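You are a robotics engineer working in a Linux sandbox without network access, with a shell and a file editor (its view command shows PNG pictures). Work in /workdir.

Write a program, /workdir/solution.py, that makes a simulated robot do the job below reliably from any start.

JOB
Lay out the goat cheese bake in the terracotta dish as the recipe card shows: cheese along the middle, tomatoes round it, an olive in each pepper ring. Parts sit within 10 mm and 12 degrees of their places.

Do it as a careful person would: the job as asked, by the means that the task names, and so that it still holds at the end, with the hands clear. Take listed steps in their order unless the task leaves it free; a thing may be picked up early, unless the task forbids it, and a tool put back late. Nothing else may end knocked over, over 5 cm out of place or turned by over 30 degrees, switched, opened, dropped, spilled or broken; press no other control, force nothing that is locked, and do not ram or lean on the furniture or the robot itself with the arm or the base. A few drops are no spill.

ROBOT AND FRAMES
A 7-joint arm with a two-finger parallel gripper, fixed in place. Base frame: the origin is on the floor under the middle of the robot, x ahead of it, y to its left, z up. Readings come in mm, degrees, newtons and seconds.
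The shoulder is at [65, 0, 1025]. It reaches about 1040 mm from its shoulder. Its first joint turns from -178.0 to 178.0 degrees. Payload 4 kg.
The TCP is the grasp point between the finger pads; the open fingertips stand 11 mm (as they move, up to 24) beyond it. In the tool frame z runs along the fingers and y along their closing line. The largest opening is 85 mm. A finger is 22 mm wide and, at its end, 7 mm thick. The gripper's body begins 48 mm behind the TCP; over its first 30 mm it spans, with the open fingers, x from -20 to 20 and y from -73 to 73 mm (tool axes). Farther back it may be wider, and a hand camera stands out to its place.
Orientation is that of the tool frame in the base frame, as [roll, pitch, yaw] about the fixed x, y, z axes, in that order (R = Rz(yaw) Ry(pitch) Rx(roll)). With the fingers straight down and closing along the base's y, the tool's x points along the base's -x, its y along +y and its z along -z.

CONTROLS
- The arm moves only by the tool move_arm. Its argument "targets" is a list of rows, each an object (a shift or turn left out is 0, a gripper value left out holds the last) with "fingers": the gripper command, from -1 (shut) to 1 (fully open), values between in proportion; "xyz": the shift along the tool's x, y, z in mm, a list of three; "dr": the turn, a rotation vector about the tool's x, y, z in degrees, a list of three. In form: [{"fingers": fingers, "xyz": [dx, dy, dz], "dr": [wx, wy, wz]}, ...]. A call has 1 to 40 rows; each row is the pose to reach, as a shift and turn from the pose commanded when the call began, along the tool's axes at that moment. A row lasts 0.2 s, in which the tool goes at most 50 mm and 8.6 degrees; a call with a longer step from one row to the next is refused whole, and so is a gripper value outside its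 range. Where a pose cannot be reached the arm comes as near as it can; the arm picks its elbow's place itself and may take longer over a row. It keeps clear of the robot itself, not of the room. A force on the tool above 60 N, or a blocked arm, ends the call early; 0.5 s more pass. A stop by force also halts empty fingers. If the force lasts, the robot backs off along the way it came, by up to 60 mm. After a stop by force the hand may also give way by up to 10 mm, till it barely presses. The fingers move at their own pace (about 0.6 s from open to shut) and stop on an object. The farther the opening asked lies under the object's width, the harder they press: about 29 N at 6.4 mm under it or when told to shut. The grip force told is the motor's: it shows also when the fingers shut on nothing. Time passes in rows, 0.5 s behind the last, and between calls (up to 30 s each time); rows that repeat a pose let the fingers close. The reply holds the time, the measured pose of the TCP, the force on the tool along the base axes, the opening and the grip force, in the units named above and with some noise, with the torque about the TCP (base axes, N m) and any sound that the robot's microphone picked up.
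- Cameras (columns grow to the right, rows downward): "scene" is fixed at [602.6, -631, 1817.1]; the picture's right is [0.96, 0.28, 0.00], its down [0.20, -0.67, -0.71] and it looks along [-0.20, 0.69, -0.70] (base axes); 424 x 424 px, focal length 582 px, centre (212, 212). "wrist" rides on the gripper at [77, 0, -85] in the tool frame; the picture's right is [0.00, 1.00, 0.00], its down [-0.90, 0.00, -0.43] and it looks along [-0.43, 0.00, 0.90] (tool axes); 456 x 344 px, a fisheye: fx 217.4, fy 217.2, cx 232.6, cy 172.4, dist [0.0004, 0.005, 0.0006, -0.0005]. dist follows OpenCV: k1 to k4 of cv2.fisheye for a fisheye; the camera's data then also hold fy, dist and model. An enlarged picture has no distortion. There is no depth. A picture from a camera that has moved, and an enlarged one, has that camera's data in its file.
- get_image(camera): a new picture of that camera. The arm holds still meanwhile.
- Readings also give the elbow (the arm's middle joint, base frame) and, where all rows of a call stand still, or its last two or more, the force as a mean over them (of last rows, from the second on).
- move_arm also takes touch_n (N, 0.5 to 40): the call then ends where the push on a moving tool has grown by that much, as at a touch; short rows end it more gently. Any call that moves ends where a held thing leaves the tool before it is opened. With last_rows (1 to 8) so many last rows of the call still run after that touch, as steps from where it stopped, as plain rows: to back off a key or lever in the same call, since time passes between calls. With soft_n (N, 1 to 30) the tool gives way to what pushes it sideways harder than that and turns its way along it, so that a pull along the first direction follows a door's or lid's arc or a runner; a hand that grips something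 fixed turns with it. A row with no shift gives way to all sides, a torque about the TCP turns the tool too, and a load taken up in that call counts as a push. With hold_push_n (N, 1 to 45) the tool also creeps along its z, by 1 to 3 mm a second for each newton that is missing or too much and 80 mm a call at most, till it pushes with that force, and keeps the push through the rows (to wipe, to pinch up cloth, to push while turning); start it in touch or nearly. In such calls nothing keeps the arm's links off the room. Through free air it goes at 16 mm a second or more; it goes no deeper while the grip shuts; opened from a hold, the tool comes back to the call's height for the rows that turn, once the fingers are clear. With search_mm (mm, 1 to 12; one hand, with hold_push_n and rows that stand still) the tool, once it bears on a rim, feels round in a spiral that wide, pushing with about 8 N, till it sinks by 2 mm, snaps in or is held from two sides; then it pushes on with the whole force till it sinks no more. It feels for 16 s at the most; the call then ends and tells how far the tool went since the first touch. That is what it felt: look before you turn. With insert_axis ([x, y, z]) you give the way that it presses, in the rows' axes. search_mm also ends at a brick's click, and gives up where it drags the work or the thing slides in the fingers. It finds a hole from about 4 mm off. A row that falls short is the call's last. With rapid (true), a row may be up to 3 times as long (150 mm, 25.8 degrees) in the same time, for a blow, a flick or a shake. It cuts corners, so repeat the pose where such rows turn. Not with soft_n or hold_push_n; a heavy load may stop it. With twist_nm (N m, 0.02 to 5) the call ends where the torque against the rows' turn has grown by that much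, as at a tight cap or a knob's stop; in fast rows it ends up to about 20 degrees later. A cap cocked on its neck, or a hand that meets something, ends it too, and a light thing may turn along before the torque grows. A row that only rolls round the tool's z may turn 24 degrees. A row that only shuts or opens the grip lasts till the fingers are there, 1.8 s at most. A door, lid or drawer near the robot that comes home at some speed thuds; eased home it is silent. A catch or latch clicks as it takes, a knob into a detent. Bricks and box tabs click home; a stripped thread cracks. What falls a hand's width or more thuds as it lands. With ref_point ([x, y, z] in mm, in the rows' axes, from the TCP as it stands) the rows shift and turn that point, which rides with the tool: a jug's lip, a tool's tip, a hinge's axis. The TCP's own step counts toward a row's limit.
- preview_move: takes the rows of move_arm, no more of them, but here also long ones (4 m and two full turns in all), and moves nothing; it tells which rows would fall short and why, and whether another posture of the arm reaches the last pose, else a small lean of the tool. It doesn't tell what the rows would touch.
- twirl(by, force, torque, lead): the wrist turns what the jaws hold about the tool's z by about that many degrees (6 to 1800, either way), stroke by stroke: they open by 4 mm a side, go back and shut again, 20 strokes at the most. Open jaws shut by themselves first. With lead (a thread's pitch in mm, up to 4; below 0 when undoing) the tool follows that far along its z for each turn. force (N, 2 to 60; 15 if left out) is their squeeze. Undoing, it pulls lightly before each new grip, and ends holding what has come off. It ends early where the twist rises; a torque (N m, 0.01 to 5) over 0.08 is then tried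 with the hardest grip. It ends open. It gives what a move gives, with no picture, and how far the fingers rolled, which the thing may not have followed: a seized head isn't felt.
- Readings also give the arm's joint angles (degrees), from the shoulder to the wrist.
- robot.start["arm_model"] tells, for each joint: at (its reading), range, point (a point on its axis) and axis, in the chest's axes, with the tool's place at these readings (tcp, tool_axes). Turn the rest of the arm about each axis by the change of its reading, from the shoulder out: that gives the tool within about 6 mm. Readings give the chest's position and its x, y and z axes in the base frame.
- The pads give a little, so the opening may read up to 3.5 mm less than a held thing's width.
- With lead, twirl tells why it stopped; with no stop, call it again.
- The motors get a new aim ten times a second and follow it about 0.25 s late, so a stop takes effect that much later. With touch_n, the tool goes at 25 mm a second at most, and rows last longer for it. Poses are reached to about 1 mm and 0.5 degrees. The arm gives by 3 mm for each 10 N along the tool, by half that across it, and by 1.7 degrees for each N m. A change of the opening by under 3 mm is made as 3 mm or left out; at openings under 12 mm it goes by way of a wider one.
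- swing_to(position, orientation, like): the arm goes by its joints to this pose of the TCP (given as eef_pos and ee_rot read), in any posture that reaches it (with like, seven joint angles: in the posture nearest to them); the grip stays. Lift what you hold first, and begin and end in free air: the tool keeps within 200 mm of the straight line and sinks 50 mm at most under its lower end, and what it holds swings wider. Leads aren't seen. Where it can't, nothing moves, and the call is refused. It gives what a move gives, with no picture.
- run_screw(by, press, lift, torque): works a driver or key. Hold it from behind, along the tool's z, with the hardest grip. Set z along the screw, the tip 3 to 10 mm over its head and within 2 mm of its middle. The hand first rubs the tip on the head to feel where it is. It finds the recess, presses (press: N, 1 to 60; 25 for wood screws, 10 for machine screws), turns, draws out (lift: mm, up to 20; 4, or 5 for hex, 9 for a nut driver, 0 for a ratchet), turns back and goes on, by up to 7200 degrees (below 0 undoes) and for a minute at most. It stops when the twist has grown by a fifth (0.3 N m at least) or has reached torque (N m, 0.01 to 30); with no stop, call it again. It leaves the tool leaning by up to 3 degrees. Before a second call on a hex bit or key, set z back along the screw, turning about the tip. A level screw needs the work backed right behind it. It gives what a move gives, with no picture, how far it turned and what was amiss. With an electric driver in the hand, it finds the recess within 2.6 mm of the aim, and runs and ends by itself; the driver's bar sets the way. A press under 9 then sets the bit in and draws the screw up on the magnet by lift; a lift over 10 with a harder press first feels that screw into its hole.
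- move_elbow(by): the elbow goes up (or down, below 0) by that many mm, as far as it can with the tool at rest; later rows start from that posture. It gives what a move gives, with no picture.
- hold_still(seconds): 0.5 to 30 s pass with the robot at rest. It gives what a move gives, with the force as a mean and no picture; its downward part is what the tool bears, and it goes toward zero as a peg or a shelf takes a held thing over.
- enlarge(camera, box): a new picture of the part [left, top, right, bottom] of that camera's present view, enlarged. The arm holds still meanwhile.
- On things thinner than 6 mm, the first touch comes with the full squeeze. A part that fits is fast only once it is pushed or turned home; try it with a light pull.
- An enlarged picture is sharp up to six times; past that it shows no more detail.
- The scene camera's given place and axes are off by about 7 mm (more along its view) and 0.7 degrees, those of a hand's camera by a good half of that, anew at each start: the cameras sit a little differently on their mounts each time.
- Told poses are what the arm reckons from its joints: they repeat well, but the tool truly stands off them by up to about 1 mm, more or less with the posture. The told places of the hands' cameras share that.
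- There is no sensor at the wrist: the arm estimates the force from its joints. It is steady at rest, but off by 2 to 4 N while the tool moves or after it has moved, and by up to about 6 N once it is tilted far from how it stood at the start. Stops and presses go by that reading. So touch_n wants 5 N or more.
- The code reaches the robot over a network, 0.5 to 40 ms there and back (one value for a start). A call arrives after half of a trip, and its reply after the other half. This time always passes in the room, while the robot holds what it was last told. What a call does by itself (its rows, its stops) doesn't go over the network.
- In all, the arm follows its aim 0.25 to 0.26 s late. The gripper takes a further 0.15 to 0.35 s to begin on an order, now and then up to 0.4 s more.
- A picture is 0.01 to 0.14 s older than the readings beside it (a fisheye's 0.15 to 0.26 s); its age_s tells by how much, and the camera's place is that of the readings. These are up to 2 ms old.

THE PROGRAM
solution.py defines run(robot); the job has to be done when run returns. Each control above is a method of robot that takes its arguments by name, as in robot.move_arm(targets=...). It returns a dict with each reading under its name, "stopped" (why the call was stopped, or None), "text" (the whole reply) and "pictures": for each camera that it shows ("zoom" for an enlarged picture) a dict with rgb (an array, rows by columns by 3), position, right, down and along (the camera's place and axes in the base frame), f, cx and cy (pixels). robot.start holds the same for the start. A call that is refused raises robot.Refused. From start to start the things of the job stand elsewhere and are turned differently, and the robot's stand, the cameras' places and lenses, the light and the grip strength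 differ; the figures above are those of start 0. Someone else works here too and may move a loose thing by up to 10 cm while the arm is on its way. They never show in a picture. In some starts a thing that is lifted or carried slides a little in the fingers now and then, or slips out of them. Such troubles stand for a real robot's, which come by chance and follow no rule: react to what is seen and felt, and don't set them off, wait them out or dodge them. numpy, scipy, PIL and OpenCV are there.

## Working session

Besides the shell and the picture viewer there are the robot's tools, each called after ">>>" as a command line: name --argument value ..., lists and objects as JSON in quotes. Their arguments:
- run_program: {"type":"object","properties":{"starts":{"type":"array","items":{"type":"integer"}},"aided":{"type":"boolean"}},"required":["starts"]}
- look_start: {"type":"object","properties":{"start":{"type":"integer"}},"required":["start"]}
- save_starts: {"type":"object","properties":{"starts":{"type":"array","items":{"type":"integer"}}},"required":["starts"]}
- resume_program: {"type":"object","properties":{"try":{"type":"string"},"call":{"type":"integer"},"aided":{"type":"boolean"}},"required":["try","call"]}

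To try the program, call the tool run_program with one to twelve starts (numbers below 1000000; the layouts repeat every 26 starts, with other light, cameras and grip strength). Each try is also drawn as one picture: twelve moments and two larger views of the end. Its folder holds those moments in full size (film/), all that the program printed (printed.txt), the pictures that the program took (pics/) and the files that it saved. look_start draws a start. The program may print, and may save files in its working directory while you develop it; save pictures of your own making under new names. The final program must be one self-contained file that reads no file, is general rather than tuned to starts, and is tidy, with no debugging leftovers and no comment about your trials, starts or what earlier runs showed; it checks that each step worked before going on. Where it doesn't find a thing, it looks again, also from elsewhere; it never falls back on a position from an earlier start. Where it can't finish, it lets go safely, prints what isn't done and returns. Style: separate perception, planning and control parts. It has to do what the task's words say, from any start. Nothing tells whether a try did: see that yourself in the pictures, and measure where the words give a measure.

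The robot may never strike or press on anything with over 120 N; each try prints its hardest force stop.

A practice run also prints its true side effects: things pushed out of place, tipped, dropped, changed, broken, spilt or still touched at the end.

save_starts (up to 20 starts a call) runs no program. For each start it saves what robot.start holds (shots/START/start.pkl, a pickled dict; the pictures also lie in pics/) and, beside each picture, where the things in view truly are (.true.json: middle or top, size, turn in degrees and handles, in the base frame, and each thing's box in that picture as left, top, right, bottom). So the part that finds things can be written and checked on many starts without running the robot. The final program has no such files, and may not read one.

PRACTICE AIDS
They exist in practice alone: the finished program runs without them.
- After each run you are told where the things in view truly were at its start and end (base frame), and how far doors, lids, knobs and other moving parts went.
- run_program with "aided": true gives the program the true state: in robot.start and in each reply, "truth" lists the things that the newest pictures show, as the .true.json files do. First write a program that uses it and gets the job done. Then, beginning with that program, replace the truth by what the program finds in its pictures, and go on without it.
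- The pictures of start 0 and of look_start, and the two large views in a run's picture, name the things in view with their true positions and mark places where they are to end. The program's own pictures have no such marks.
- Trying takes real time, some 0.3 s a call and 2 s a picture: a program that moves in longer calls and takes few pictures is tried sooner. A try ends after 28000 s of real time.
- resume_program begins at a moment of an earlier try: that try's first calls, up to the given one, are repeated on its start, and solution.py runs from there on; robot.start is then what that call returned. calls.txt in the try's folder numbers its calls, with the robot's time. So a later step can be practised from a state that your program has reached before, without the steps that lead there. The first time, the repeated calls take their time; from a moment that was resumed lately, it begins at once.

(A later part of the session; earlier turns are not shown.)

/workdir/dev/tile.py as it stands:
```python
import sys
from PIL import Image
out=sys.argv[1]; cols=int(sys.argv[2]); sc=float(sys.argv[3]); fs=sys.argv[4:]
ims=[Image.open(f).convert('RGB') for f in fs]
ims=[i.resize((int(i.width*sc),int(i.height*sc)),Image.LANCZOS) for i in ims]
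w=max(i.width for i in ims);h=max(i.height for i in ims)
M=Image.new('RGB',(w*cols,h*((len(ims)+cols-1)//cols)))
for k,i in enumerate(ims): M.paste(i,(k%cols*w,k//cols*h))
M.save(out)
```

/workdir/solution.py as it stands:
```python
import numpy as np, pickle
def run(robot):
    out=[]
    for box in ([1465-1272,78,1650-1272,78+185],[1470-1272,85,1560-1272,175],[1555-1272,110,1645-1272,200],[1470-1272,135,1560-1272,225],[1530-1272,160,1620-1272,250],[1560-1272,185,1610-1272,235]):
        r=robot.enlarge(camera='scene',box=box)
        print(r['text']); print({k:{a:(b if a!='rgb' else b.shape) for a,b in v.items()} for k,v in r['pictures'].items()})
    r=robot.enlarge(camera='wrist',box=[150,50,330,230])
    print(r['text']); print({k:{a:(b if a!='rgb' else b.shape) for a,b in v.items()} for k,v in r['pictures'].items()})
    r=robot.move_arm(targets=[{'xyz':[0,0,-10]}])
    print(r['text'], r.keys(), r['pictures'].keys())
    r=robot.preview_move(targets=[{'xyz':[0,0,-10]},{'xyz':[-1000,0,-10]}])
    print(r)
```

View /workdir/view/a.png

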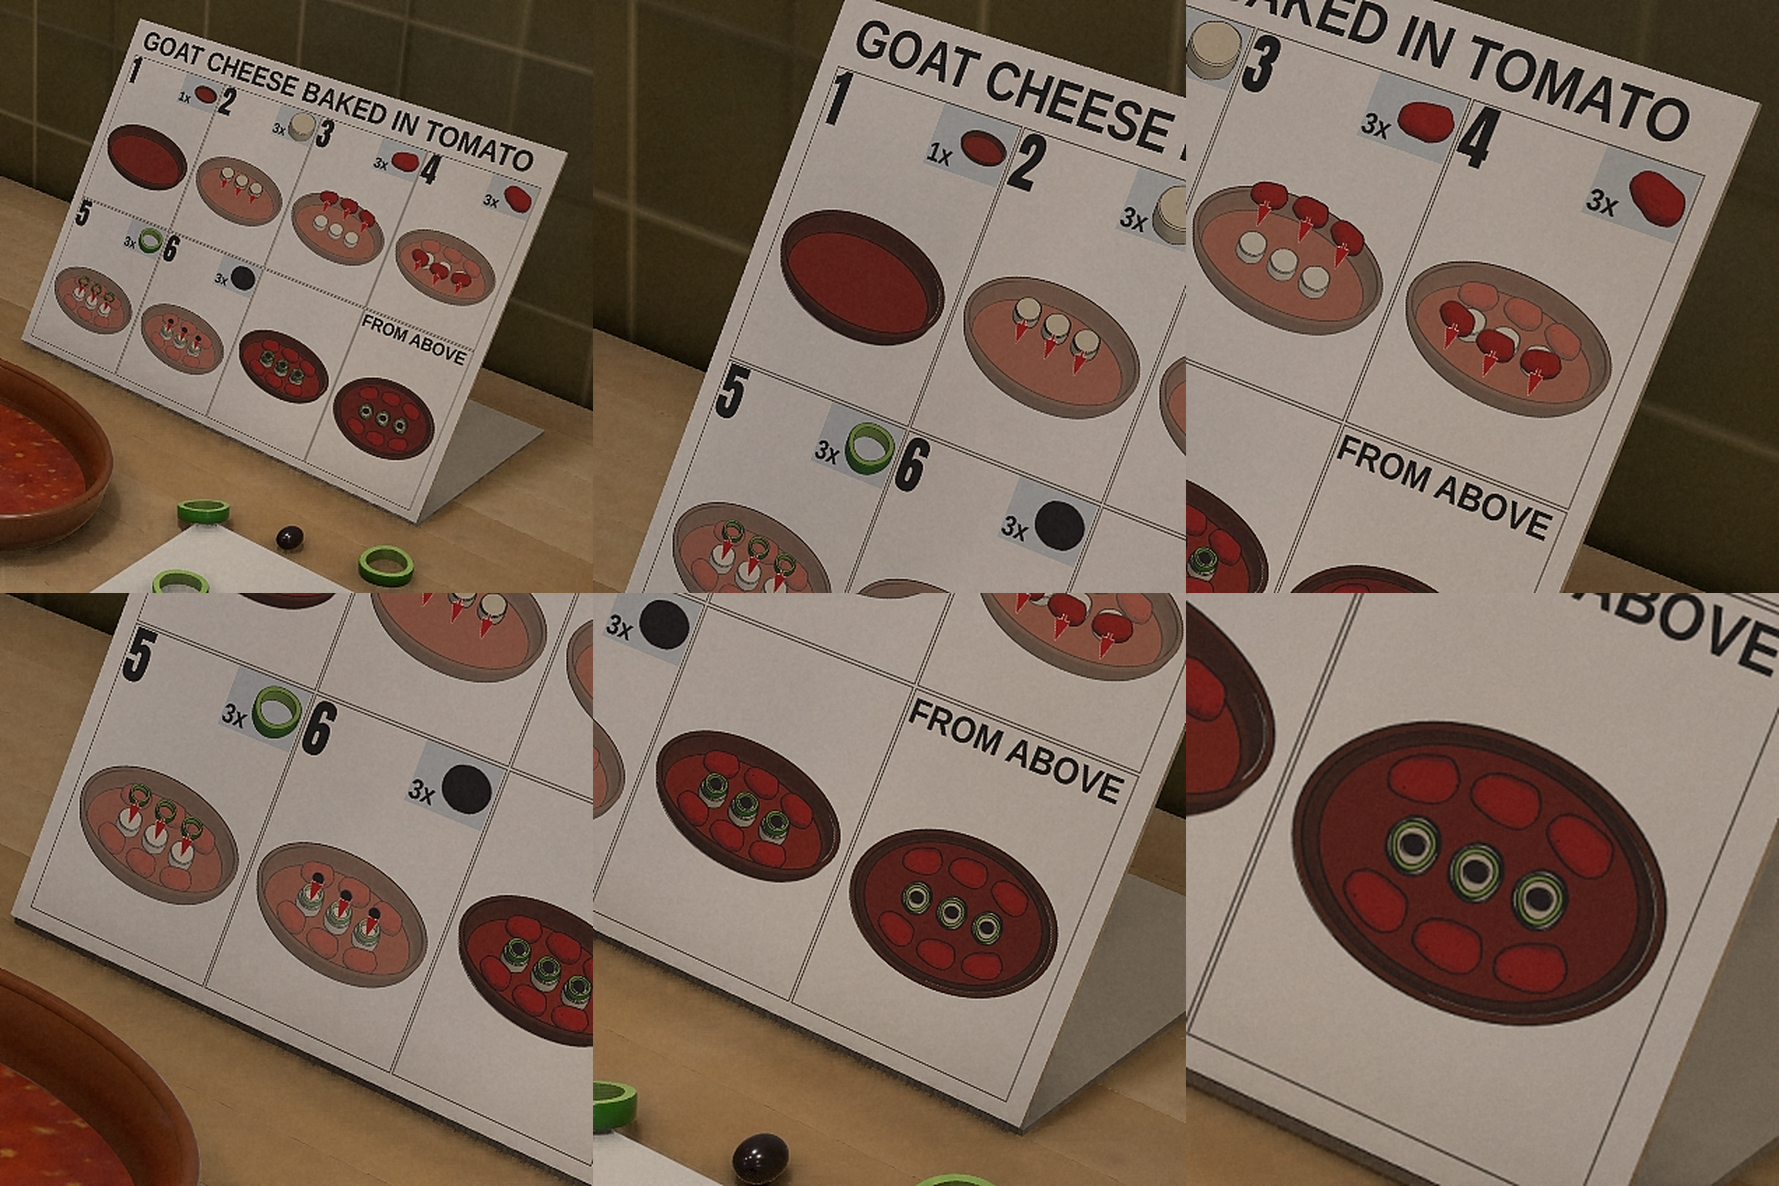

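View /workdir/runs/004_start3/film.png

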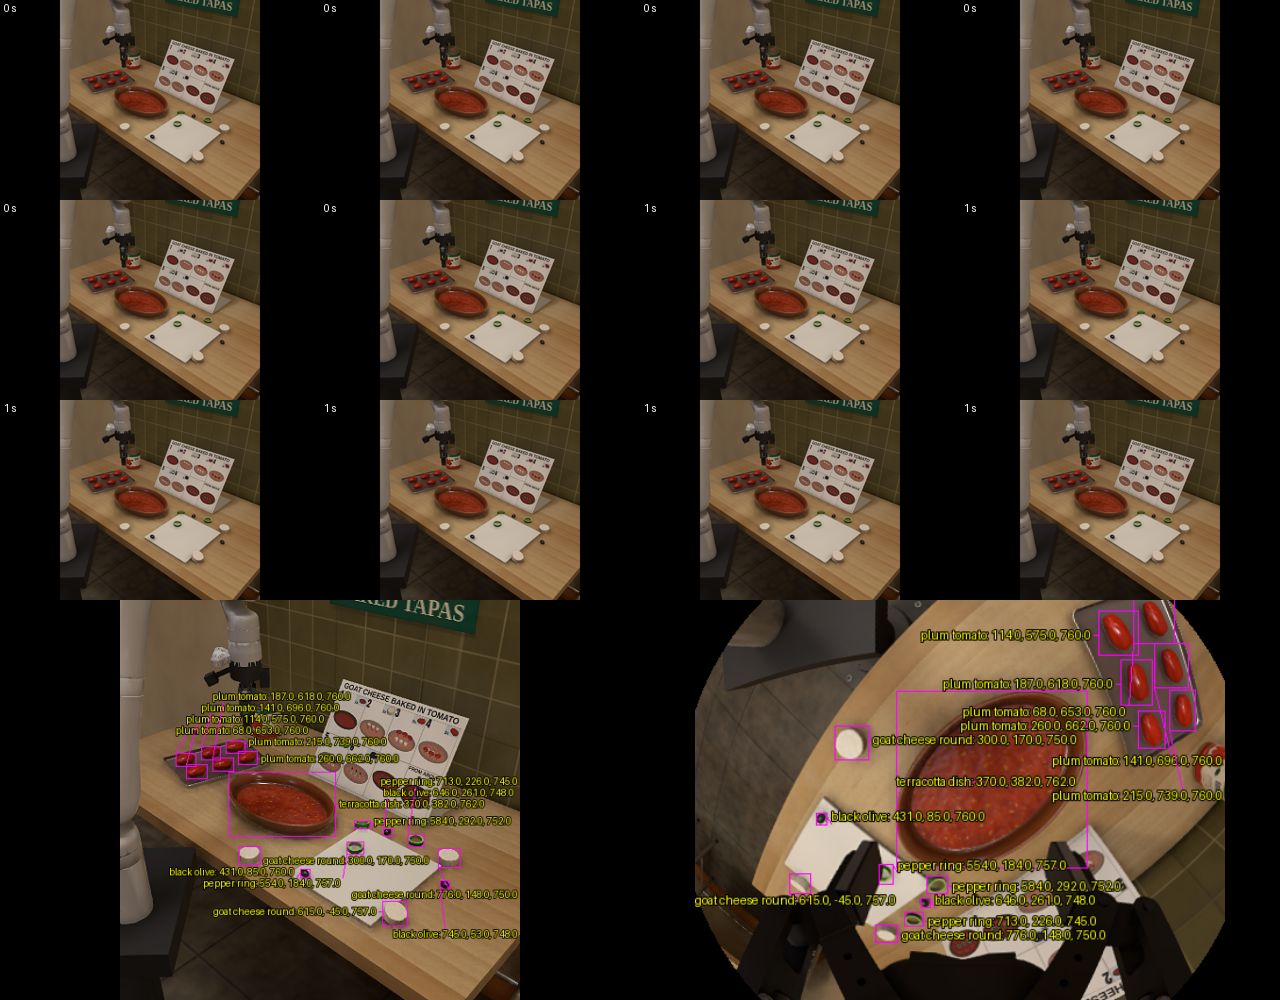

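```bash
cd /workdir; python3 -c "
import numpy,scipy,cv2,PIL;print(numpy.__version__,scipy.__version__,cv2.__version__,PIL.__version__)
import pkgutil;print([m.name for m in pkgutil.iter_modules() if 'site-packages' in str(getattr(m.module_finder,'path',''))])"
cat > dev/card.py <<'E'
import json,numpy as np,cv2
from scipy.optimize import least_squares
c=json.load(open('runs/004_start3/pics/001_zoom.json'))
P=np.array(c['position']);R=np.array([c['right'],c['down'],c['along']])
px=np.array([(140,19),(567,152),(417,521),(22,340)])/1.4
def proj(X,c=c):
    q=(X-P)@R.T; return np.c_[c['f']*q[:,0]/q[:,2]+c['cx'],c['f']*q[:,1]/q[:,2]+c['cy']]
def corners(p):
    x,y,a,t,w,h=p
    u=np.array([np.cos(a),np.sin(a),0]);n=np.array([-np.sin(a),np.cos(a),0]);v=n*np.cos(t)+np.array([0,0,np.sin(t)])
    o=np.array([x,y,743.])
    return np.array([o+h*v,o+h*v+w*u,o+w*u,o])
r=least_squares(lambda p:(proj(corners(p))-px).ravel(),[450,550,-.7,1.1,400,300])
print(r.x,np.degrees(r.x[2:4]),r.fun);print(corners(r.x))
E
python3 dev/card.py
```

```text
2.3.5 1.16.1 4.12.0 12.3.0
['OpenGL', 'PIL', 'absl', 'etils', 'fsspec', 'glfw', 'importlib_resources', 'mujoco', 'numpy', 'scipy', 'typing_extensions', 'zipp']
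[433.72284166 615.83322986  -0.79290026   1.04218716 432.0450831
 305.31481711] [-45.42983837  59.71292554] [-0.15212296  0.82315411  0.09739928 -0.71375293 -0.1112983   0.52535986
  0.16887431 -0.59785141]
[[ 543.41710715  723.89384694 1006.64219825]
 [ 846.61863466  416.10855238 1006.64219825]
 [ 736.92436917  308.0479353   743.        ]
 [ 433.72284166  615.83322986  743.        ]]
```

```bash
cd /workdir; cat > dev/lib.py <<'E'
import numpy as np, pickle, cv2
from scipy.spatial.transform import Rotation as Rot
def down(yaw):
    return Rot.from_euler('xyz',[180,0,yaw],degrees=True).as_matrix()
class Arm:
    def __init__(s,robot):
        s.robot=robot; s.r=robot.start; s.sync(); s.log=[]
    def sync(s):
        s.p=np.array(s.r['eef_pos'],float); s.R=Rot.from_euler('xyz',s.r['ee_rot'],degrees=True).as_matrix()
    def go(s,p,R=None,step=45,fingers=None,hold=0,**kw):
        p=np.array(p,float); R=s.R if R is None else R
        d=s.R.T@(p-s.p); w=Rot.from_matrix(s.R.T@R).as_rotvec(degrees=True)
        n=max(1,int(np.ceil(max(np.linalg.norm(d)/step,np.linalg.norm(w)/8))))
        rows=[{'xyz':list(d*k/n),'dr':list(w*k/n)} for k in list(range(1,n+1))+[n]*hold]
        if fingers is not None:
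            for r in rows: r['fingers']=fingers
        s.r=s.robot.move_arm(targets=rows,**kw)
        s.p,s.R=p,R
        if s.r['stopped']: s.sync()
        print('go',np.round(p,1),'err',np.round(np.array(s.r['eef_pos'])-p,1),np.round((Rot.from_euler('xyz',s.r['ee_rot'],degrees=True)*Rot.from_matrix(R).inv()).as_rotvec(degrees=True),2),'F',s.r['contact_force'],'op',s.r['opening'],s.r['gripper_force'],'j',s.r['joint angles'],s.r['stopped'],s.r['clock'])
        return s.r
    def pic(s,tag,cam='wrist',box=None):
        r=s.robot.get_image(camera=cam) if box is None else s.robot.enlarge(camera=cam,box=[int(b) for b in box])
        c=r['pictures'][cam if box is None else 'zoom']
        s.log.append(dict(tag=tag,cam=c,truth=r.get('truth'),p=s.r['eef_pos'],rot=s.r['ee_rot'],op=s.r['opening'],box=box))
        return c
    def save(s): pickle.dump(s.log,open('log.pkl','wb'))
def project(c,X):
    q=(np.atleast_2d(X)-c['position'])@np.array([c['right'],c['down'],c['along']]).T
    if c.get('model')=='fisheye':
        r=np.hypot(q[:,0],q[:,1]);th=np.arctan2(r,q[:,2]);k=c['dist']
        td=th*(1+k[0]*th**2+k[1]*th**4+k[2]*th**6+k[3]*th**8)
        return np.c_[c['f']*td*q[:,0]/r+c['cx'],c['fy']*td*q[:,1]/r+c['cy']]
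    return np.c_[c['f']*q[:,0]/q[:,2]+c['cx'],c['f']*q[:,1]/q[:,2]+c['cy']]
E
cat dev/lib.py > solution.py; cat >> solution.py <<'E'
def run(robot):
    a=Arm(robot)
    o=np.array([433.7,615.8,743]);an=np.radians(-45.4);t=np.radians(59.7)
    u=np.array([np.cos(an),np.sin(an),0]);n=np.array([-np.sin(an),np.cos(an),0]);v=n*np.cos(t)+np.array([0,0,np.sin(t)])
    tgt=o+365*u+75*v
    az=np.degrees(np.arctan2(n[1],n[0]))
    a.go(a.p,down(az))
    R=Rot.from_rotvec(u*np.radians(40)).as_matrix()@down(az)
    a.go(tgt-R[:,2]*170-R[:,0]*77,R)
    c=a.pic('card')
    px=project(c,tgt)[0]
    for h in (100,70,45): a.pic('cardz',box=[px[0]-h,max(0,px[1]-h),px[0]+h,max(0,px[1]-h)+2*h])
    a.go([400,350,1050],down(az))
    di=np.array(robot.start['truth'][0]['centre'])
    for z in (1050,950):
        a.go([di[0]-40*n[0],di[1]-40*n[1],z]); a.pic('dish'); a.pic('dishz',box=[82,0,382,300])
    for th in robot.start['truth']:
        if th['centre'] in ([615,-45,757],[584,292,752],[431,85,760],[187,618,760]):
            c0=np.array(th['centre'])
            a.go([c0[0],c0[1],950])
            a.go(c0+[0,0,90]); c=a.pic('obj'); px=project(c,c0)[0]; h=50
            a.pic('objz',box=[px[0]-h,px[1]-h,px[0]+h,px[1]+h])
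            a.go([c0[0],c0[1],950])
    a.go([350,100,950])
    for f in (0.5,0.15,0,-0.3,-0.55,-1,1):
        a.go(a.p,fingers=f,hold=4); a.pic('f')
    a.save()
E
```

```text
(no output)
```

>>> run_program --starts '[3]' --aided true

```text
start 3: the program ran to its end; ended at 45 s after 48 calls; force stops 0; side effects: none; picture: runs/005_start3/film.png
truly, at the start (base frame, mm): terracotta dish middle [370.0, 382.0, 762.0], turned -44.0 degrees; plum tomato middle [68.0, 653.0, 760.0], turned 34.0 degrees; plum tomato middle [114.0, 575.0, 760.0], turned 40.0 degrees; plum tomato middle [141.0, 696.0, 760.0], turned 37.0 degrees; plum tomato middle [187.0, 618.0, 760.0], turned 24.0 degrees; plum tomato middle [215.0, 739.0, 760.0], turned 26.0 degrees; plum tomato middle [260.0, 662.0, 760.0], turned 40.0 degrees; goat cheese round middle [300.0, 170.0, 750.0], turned 109.0 degrees; pepper ring middle [584.0, 292.0, 752.0], turned 131.0 degrees; black olive middle [646.0, 261.0, 748.0], turned 37.0 degrees; goat cheese round middle [615.0, -45.0, 757.0], turned -70.0 degrees; pepper ring middle [554.0, 184.0, 757.0], turned 96.0 degrees; black olive middle [431.0, 85.0, 760.0], turned 136.0 degrees; goat cheese round middle [776.0, 148.0, 750.0], turned 149.0 degrees; pepper ring middle [713.0, 226.0, 745.0], turned -80.0 degrees; black olive middle [745.0, 53.0, 748.0], turned -55.0 degrees
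truly, at the end (base frame, mm): terracotta dish middle [370.0, 382.0, 762.0], turned -44.0 degrees; plum tomato middle [68.0, 653.0, 760.0], turned 34.0 degrees; plum tomato middle [114.0, 575.0, 760.0], turned 40.0 degrees; plum tomato middle [141.0, 696.0, 760.0], turned 37.0 degrees; plum tomato middle [187.0, 618.0, 760.0], turned 24.0 degrees; plum tomato middle [215.0, 739.0, 760.0], turned 26.0 degrees; goat cheese round middle [300.0, 170.0, 750.0], turned 109.0 degrees; pepper ring middle [584.0, 292.0, 752.0], turned 131.0 degrees; black olive middle [646.0, 261.0, 748.0], turned 37.0 degrees; goat cheese round middle [615.0, -45.0, 757.0], turned -70.0 degrees; pepper ring middle [554.0, 184.0, 757.0], turned 96.0 degrees; black olive middle [431.0, 85.0, 760.0], turned 136.0 degrees; goat cheese round middle [776.0, 148.0, 750.0], turned 149.0 degrees; pepper ring middle [713.0, 226.0, 745.0], turned -80.0 degrees; black olive middle [745.0, 53.0, 748.0], turned -55.0 degrees; prep board middle [573.0, 106.0, 746.0], turned -45.0 degrees

go [584. 292. 950.] err [-0.1 -0.1 -0.3] [0.07 0.21 0.2 ] F [-1.4, -0.5, 0.5] op 85.3 0.2 j [35.1, 44.4, 13.8, 58.4, -9.9, 78.4, 21.7] None 18.7
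go [584. 292. 842.] err [ 0.   0.  -0.1] [-0.07  0.07  0.1 ] F [-0.3, -0.9, 0.8] op 85.3 0.1 j [35.0, 49.9, 12.2, 68.0, -10.4, 63.2, 22.4] None 19.9
go [584. 292. 950.] err [0.1 0.3 0.6] [-0.07 -0.07  0.1 ] F [-1.0, -0.7, 0.2] op 85.3 0.0 j [34.6, 44.1, 12.3, 58.5, -8.7, 78.1, 20.8] None 21.2
go [615. -45. 950.] err [-0.3 -0.2  0.3] [0.07 0.07 0.2 ] F [-0.2, -0.5, -0.3] op 85.3 0.1 j [2.8, 38.0, 14.5, 70.7, -9.4, 72.5, 56.3] None 23.3
go [615. -45. 847.] err [-0.2  0.4 -0.4] [-0.07  0.07  0.1 ] F [0.2, -0.1, 0.8] op 85.3 0.0 j [2.3, 44.3, 12.7, 79.2, -10.3, 57.7, 57.0] None 24.4
go [615. -45. 950.] err [-0.3 -0.5  0.4] [-0.07 -0.07  0.1 ] F [-1.3, -0.6, -0.5] op 85.3 0.0 j [2.9, 37.9, 14.4, 70.8, -9.2, 72.3, 56.1] None 25.6
go [431.  85. 950.] err [-0.2  0.5 -0.2] [-0.14 -0.14  0.1 ] F [-0.1, -1.9, -0.2] op 85.3 0.0 j [22.0, 15.9, 11.4, 107.2, -3.5, 57.2, 35.6] None 27.3
go [431.  85. 850.] err [0.3 0.  0.2] [-0.14  0.14  0.1 ] F [0.2, -0.6, 0.7] op 85.3 0.1 j [21.2, 25.9, 11.4, 115.4, -7.6, 39.5, 39.6] None 28.4
go [431.  85. 950.] err [-0.5 -0.1  0.5] [-0.   -0.14  0.1 ] F [0.7, -0.2, -0.1] op 85.3 0.1 j [22.6, 15.7, 12.4, 107.2, -3.9, 57.3, 36.1] None 29.6
go [350. 100. 950.] err [-0.5  0.3  0. ] [-0.07 -0.21  0.1 ] F [-0.4, -0.5, 1.0] op 85.3 0.1 j [27.9, 6.6, 9.8, 119.1, -1.2, 54.3, 27.3] None 30.5
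go [350. 100. 950.] err [-0.5  0.5 -0.3] [-0.14 -0.14  0.1 ] F [-0.3, -0.7, 0.8] op 64.4 0.0 j [27.9, 6.7, 9.8, 119.0, -1.2, 54.3, 27.3] None 32.6
go [350. 100. 950.] err [-0.5  0.5 -0.3] [-0.14 -0.14  0.1 ] F [-0.2, -0.7, 0.8] op 49.3 0.0 j [27.9, 6.7, 9.8, 119.0, -1.2, 54.3, 27.3] None 34.6
go [350. 100. 950.] err [-0.5  0.5 -0.3] [-0.14 -0.14  0.1 ] F [-0.2, -0.7, 0.8] op 42.5 0.0 j [27.9, 6.7, 9.8, 119.0, -1.2, 54.3, 27.3] None 36.5
go [350. 100. 950.] err [-0.5  0.5 -0.3] [-0.14 -0.14  0.1 ] F [-0.2, -0.7, 0.7] op 30.2 0.1 j [27.9, 6.7, 9.8, 119.0, -1.2, 54.3, 27.3] None 38.5
go [350. 100. 950.] err [-0.5  0.5 -0.3] [-0.14 -0.14  0.1 ] F [-0.3, -0.7, 0.7] op 19.1 0.1 j [27.9, 6.7, 9.8, 119.0, -1.2, 54.3, 27.3] None 40.4
go [350. 100. 950.] err [-0.5  0.5 -0.3] [-0.14 -0.14  0.1 ] F [-0.3, -0.7, 0.8] op 0.0 21.5 j [27.9, 6.7, 9.8, 119.0, -1.2, 54.3, 27.3] None 42.4
go [350. 100. 950.] err [-0.5  0.5 -0.3] [-0.14 -0.14  0.1 ] F [-0.3, -0.7, 0.7] op 85.3 0.1 j [27.9, 6.7, 9.8, 119.0, -1.2, 54.3, 27.3] None 44.7
```

```bash
cd /workdir; head -8 runs/005_start3/printed.txt; ls runs/005_start3 runs/005_start3/pics | grep -v json; python3 dev/tile.py view/a.png 4 1 $(ls runs/005_start3/pics/*.png | sed -n 3,18p)
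```

```text
go [ 302.4  346.2 1016. ] err [-0.3  0.   0. ] [-0.07  0.07  0.1 ] F [0.1, 0.0, 0.2] op 85.3 0.0 j [70.4, 17.6, 21.0, 92.0, -6.6, 71.7, -3.5] None 3.9
go [597.1 264.3 888.5] err [-0.2 -0.6  0.1] [ 0.05  0.05 -0.14] F [-1.4, -3.0, 0.6] op 85.3 0.1 j [-3.4, 36.9, -30.0, 110.1, -47.4, 0.9, 76.0] None 6.5
go [ 400.  350. 1050.] err [-0.3  0.2  0. ] [-0.14  0.    0.1 ] F [-0.3, -0.2, 0.5] op 85.3 0.1 j [56.1, 25.1, 16.8, 74.1, -7.0, 81.9, 4.9] None 9.4
go [ 341.5  353.9 1050. ] err [-0.1 -0.3 -0.4] [-0.07 -0.07  0.1 ] F [-0.2, -0.2, 0.9] op 85.3 0.1 j [61.9, 20.0, 15.3, 81.7, -5.1, 79.0, -1.9] None 10.3
go [341.5 353.9 950. ] err [0.5 0.4 0. ] [-0.14  0.    0.1 ] F [-0.4, -1.1, 0.3] op 85.3 0.0 j [60.7, 24.8, 13.5, 93.6, -6.3, 62.5, -0.8] None 11.5
go [187. 618. 950.] err [-0.9 -0.3 -0.3] [-0.28  0.    0.1 ] F [0.4, -1.1, 0.1] op 85.3 0.1 j [82.5, 49.4, 11.2, 48.0, -8.4, 83.4, -29.5] None 13.5
go [187. 618. 850.] err [0.4 0.6 0.3] [-0.07  0.07  0.1 ] F [-0.8, -0.2, 0.2] op 85.3 0.3 j [83.3, 53.8, 12.0, 57.9, -10.3, 69.4, -27.7] None 14.7
go [187. 618. 950.] err [ 0.  -0.1  0.2] [-0.  0. -0.] F [-0.5, -0.1, 0.8] op 85.3 0.1 j [82.7, 49.4, 12.0, 48.1, -9.1, 83.3, -29.1] None 15.8
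runs/005_start3:
calls.txt
film
film.png
log.pkl
pics
printed.txt
solution.py

runs/005_start3/pics:
000_scene.png
000_wrist.png
004_wrist.png
005_zoom.png
006_zoom.png
007_zoom.png
010_wrist.png
011_zoom.png
013_wrist.png
014_zoom.png
018_wrist.png
019_zoom.png
024_wrist.png
025_zoom.png
030_wrist.png
031_zoom.png
035_wrist.png
036_zoom.png
041_wrist.png
043_wrist.png
046_wrist.png
048_wrist.png
051_wrist.png
053_wrist.png
055_wrist.png
```

View /workdir/view/a.png

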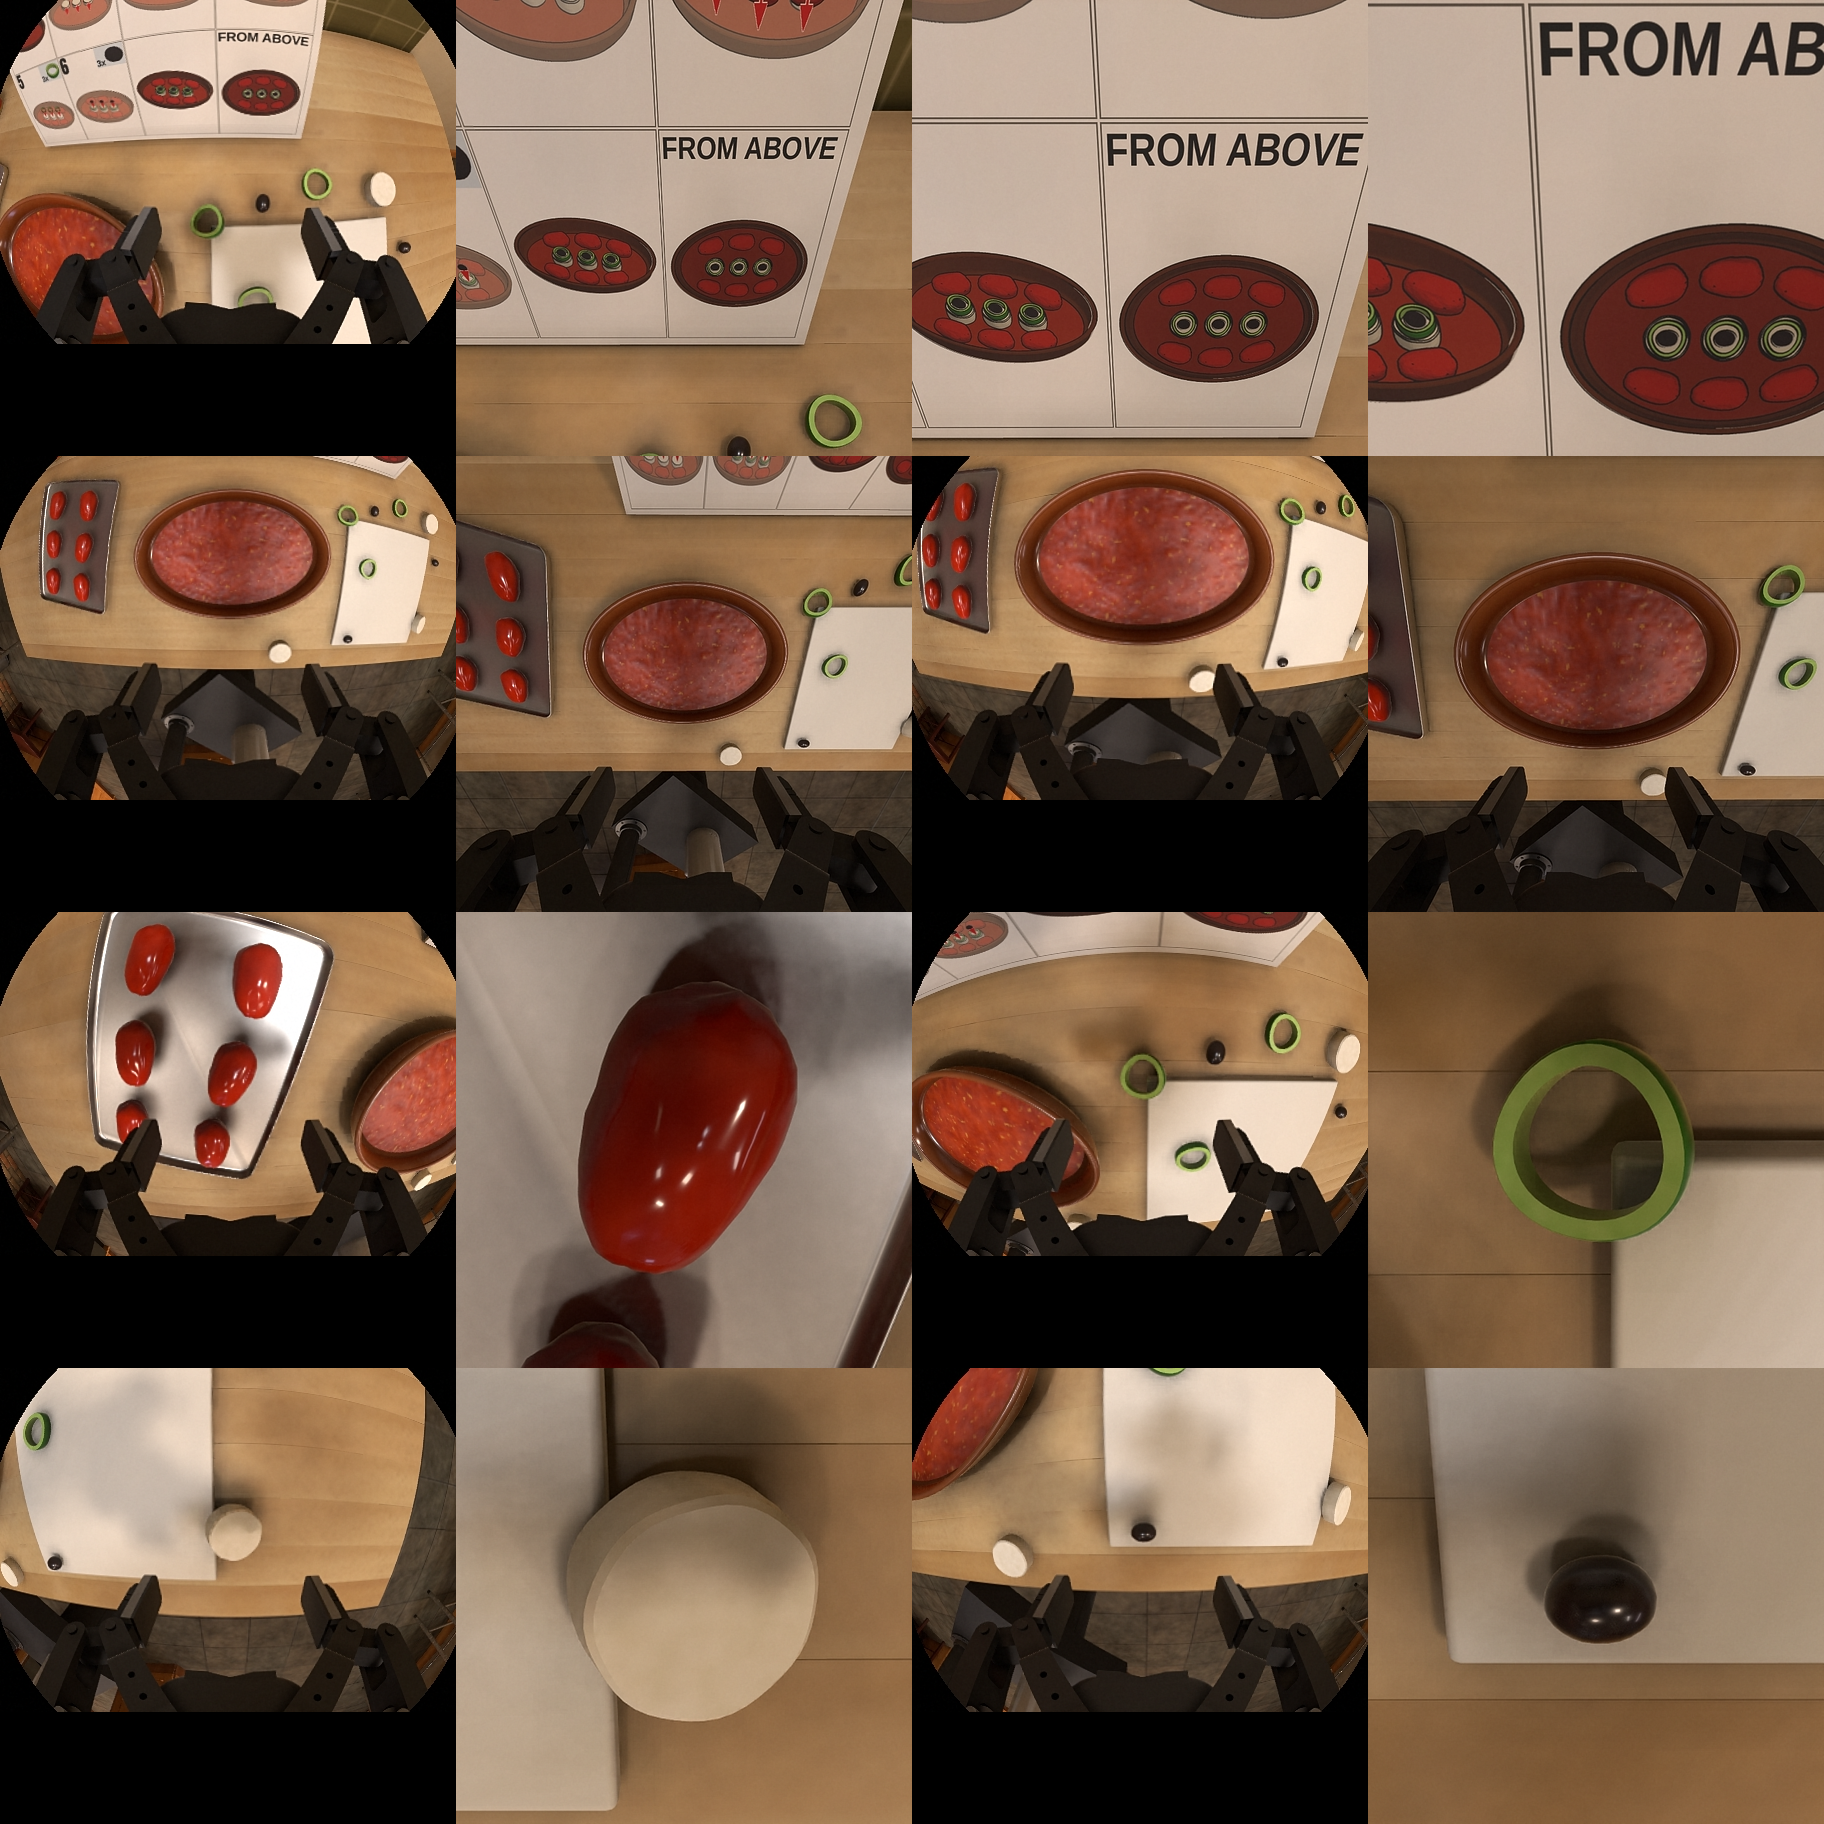

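```bash
cd /workdir; cat > dev/card2.py <<'E'
import pickle,numpy as np,cv2,sys
sys.path.insert(0,'dev')
from lib import *
L=pickle.load(open('runs/005_start3/log.pkl','rb'))
for e in L:
    c=e['cam']; print(e['tag'],e['box'] and np.round(e['box']),c['f'],c['cx'],c['cy'],c['along'])
o=np.array([433.7,615.8,743]);an=np.radians(-45.4);t=np.radians(59.7)
u=np.array([np.cos(an),np.sin(an),0]);n=np.array([-np.sin(an),np.cos(an),0]);v=n*np.cos(t)+np.array([0,0,np.sin(t)])
U,V=np.meshgrid(np.arange(300,440,.14),np.arange(160,-10,-.14))
X=o+U.reshape(-1,1)*u+V.reshape(-1,1)*v
outs=[]
for e in L[2:4]:
    p=project(e['cam'],X).astype(np.float32).reshape(*U.shape,2)
    outs.append(cv2.remap(e['cam']['rgb'],p[...,0],p[...,1],cv2.INTER_CUBIC))
cv2.imwrite('view/a.png',np.hstack(outs)[...,::-1])
print(L[0]['truth'])
E
python3 dev/card2.py | cut -c1-400
```

```text
card None 217.4 232.6 172.4 [ 0.1791  0.1783 -0.9675]
cardz [132.   0. 332. 200.] 350.7 232.3 401.0 [ 0.1791  0.1786 -0.9675]
cardz [162.   6. 302. 146.] 512.0 233.3 520.8 [ 0.1791  0.1789 -0.9674]
cardz [187.  31. 277. 121.] 849.6 235.7 664.8 [ 0.1791  0.179  -0.9674]
dish None 217.4 232.6 172.4 [-0.304  -0.3033 -0.9031]
dishz [ 82   0 382 300] 201.7 229.3 276.3 [-0.3041 -0.3033 -0.9031]
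dish None 217.4 232.6 172.4 [-0.3065 -0.3043 -0.9019]
dishz [ 82   0 382 300] 201.7 229.3 276.3 [-0.3067 -0.3045 -0.9018]
obj None 217.4 232.6 172.4 [-0.3062 -0.3036 -0.9023]
objz [182. 116. 282. 216.] 952.1 230.7 257.9 [-0.3062 -0.3036 -0.9023]
obj None 217.4 232.6 172.4 [-0.3065 -0.3035 -0.9022]
objz [182. 115. 282. 215.] 949.7 230.7 262.6 [-0.3066 -0.3036 -0.9021]
obj None 217.4 232.6 172.4 [-0.3059 -0.3032 -0.9025]
objz [183. 115. 283. 215.] 949.7 230.7 262.6 [-0.306  -0.3032 -0.9025]
obj None 217.4 232.6 172.4 [-0.3067 -0.3042 -0.9019]
objz [182. 115. 282. 215.] 950.9 235.5 262.6 [-0.3068 -0.3042 -0.9019]
f None 217.4 232.6 172.4 [-0.3031 -0.3036 -0.9033]
f None 217.4 232.6 172.4 [-0.3031 -0.3036 -0.9033]
f None 217.4 232.6 172.4 [-0.3031 -0.3036 -0.9033]
f None 217.4 232.6 172.4 [-0.3031 -0.3036 -0.9033]
f None 217.4 232.6 172.4 [-0.3031 -0.3036 -0.9033]
f None 217.4 232.6 172.4 [-0.3031 -0.3036 -0.9033]
f None 217.4 232.6 172.4 [-0.3031 -0.3036 -0.9033]
[{'name': 'terracotta dish', 'centre': [370.0, 382.0, 762.0], 'size': [341.0, 218.0, 43.0], 'yaw': -44.0, 'tilt': 0, 'foot_top_z': [740.0, 783.0]}, {'name': 'plum tomato', 'centre': [68.0, 653.0, 760.0], 'size': [63.0, 39.0, 33.0], 'yaw': 34.0, 'tilt': 0, 'foot_top_z': [744.0, 777.0]}, {'name': 'plum tomato', 'centre': [114.0, 575.0, 760.0], 'size': [63.0, 39.0, 33.0], 'yaw': 40.0, 'tilt': 0, 'foo
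```

View /workdir/view/a.png

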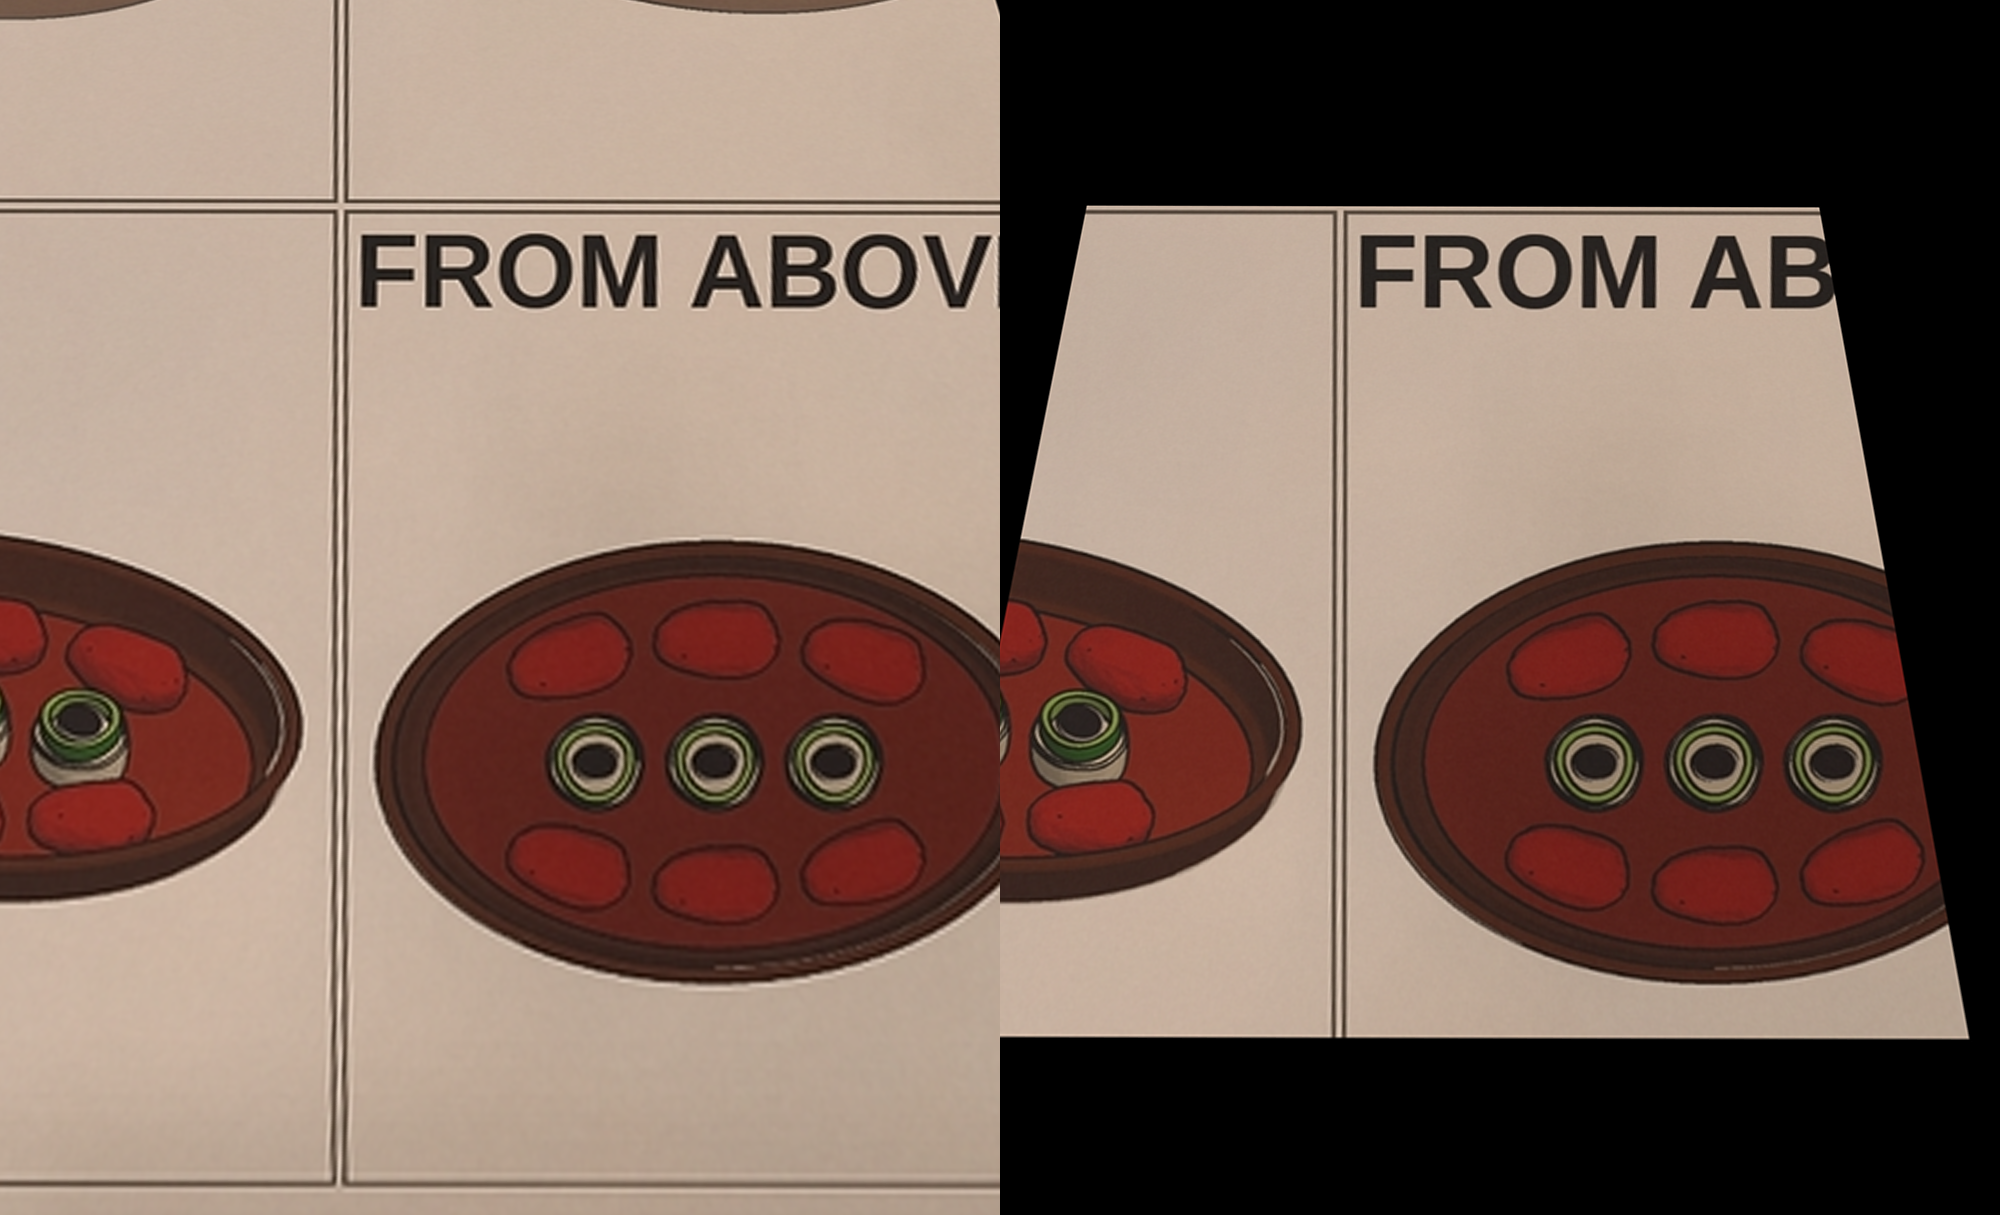

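```bash
cd /workdir; cat dev/lib.py > solution.py; cat >> solution.py <<'E'
def F(w): return w/42.5-1
def tip(w): return 11+(np.sqrt(57.1**2-(w/2-4.9)**2)-43)
def run(robot):
    a=Arm(robot)
    o=np.array([433.7,615.8,743]);an=np.radians(-45.4);t=np.radians(59.7)
    u=np.array([np.cos(an),np.sin(an),0]);n=np.array([-np.sin(an),np.cos(an),0]);v=n*np.cos(t)+np.array([0,0,np.sin(t)])
    tgt=o+400*u+55*v
    az=np.degrees(np.arctan2(n[1],n[0]))
    a.go(a.p,down(az))
    R=Rot.from_rotvec(u*np.radians(50)).as_matrix()@down(az)
    cz=R@np.array([-.43,0,.9])
    a.go(tgt-cz*190-R@np.array([77,0,-85]),R,hold=2)
    c=a.pic('card'); px=project(c,tgt)[0]
    for dx,h in ((0,68),(-22,40),(22,40)): a.pic('cardz',box=[px[0]-h+dx,px[1]-h,px[0]+h+dx,px[1]+h])
    a.go([400,300,950],down(az))
    # fingertip reach
    for w in (85,63,48,18):
        a.go([215,330,800],fingers=F(w),hold=3)
        a.go([215,330,740+tip(w)+5])
        a.go([215,330,740+tip(w)-6],step=1,touch_n=5)
        print('TOUCH',w,tip(w),a.r['eef_pos'][2]-740,a.r['contact_force'])
        r=robot.hold_still(seconds=.5); print(r['eef_pos'],r['contact_force'])
    a.go([215,330,900])
    di=np.array([370,382,0]); dy=np.radians(-44); dx=np.array([np.cos(dy),np.sin(dy),0]); dn=np.array([-np.sin(dy),np.cos(dy),0])
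    def tr(nm,p):
        l=[t for t in a.r['truth'] if nm in t['name']]
        t=min(l,key=lambda t:np.linalg.norm(np.array(t['centre'][:2])-p[:2])); print('   TRUTH',t); return t
    for nm,c0,yaw,w0,zt,dst,dz,dyaw in (('cheese',[300,170],45,48,745,di,14,45),('ring',[554,184],45,41,754.5,di,36,45),('olive',[646,261],37,18,745,di,36,-44),('tomato',[114,575],40-90,63,753,di+74*dx+51*dn,14,-44-17-90+180),('tomato',[187,618],24,39,753,di+61*dn,14,-44)):
        c0=np.array(c0,float)
        a.go([*c0,880],down(yaw),fingers=F(w0+12))
        a.go([*c0,zt+tip(w0)+40]); a.go([*c0,zt+tip(w0)],step=10)
        for d in (2,1,0.5,0,-.5,-1,-1.5,-2,-3,-5,-8):
            a.go(a.p,fingers=F(w0+6),hold=1)
            a.go(a.p,fingers=F(w0+d),hold=2)
            print('GRIP',nm,w0+d,a.r['opening'],a.r['gripper_force'])
        tr(nm,c0)
        a.go([*c0,860],step=20,hold=1); c=a.pic('hand'); px=project(c,a.p+[0,0,-15])[0]; a.pic('handz',box=[px[0]-70,px[1]-70,px[0]+70,px[1]+70]); tr(nm,c0)
        a.go([*dst[:2],860],down(dyaw),hold=1); a.pic('hand');tr(nm,dst)
        foot={'cheese':740,'ring':752,'olive':740,'tomato':744}[nm]
        a.go([*dst[:2],zt-foot+tip(w0)+740+dz+10],step=20); 
        a.go(a.p-[0,0,22],step=1,touch_n=5); tr(nm,dst)
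        a.go(a.p+[0,0,1.5]); tr(nm,dst)
        a.go(a.p,fingers=F(w0+5),hold=2);tr(nm,dst)
        a.go([*dst[:2],880],step=15,hold=1); a.pic('placed');tr(nm,dst)
    a.go([*(di[:2]),880],down(45),fingers=1,hold=1);a.pic('dishz',box=[112,40,352,280])
    a.save()
E
```

```text
(no output)
```

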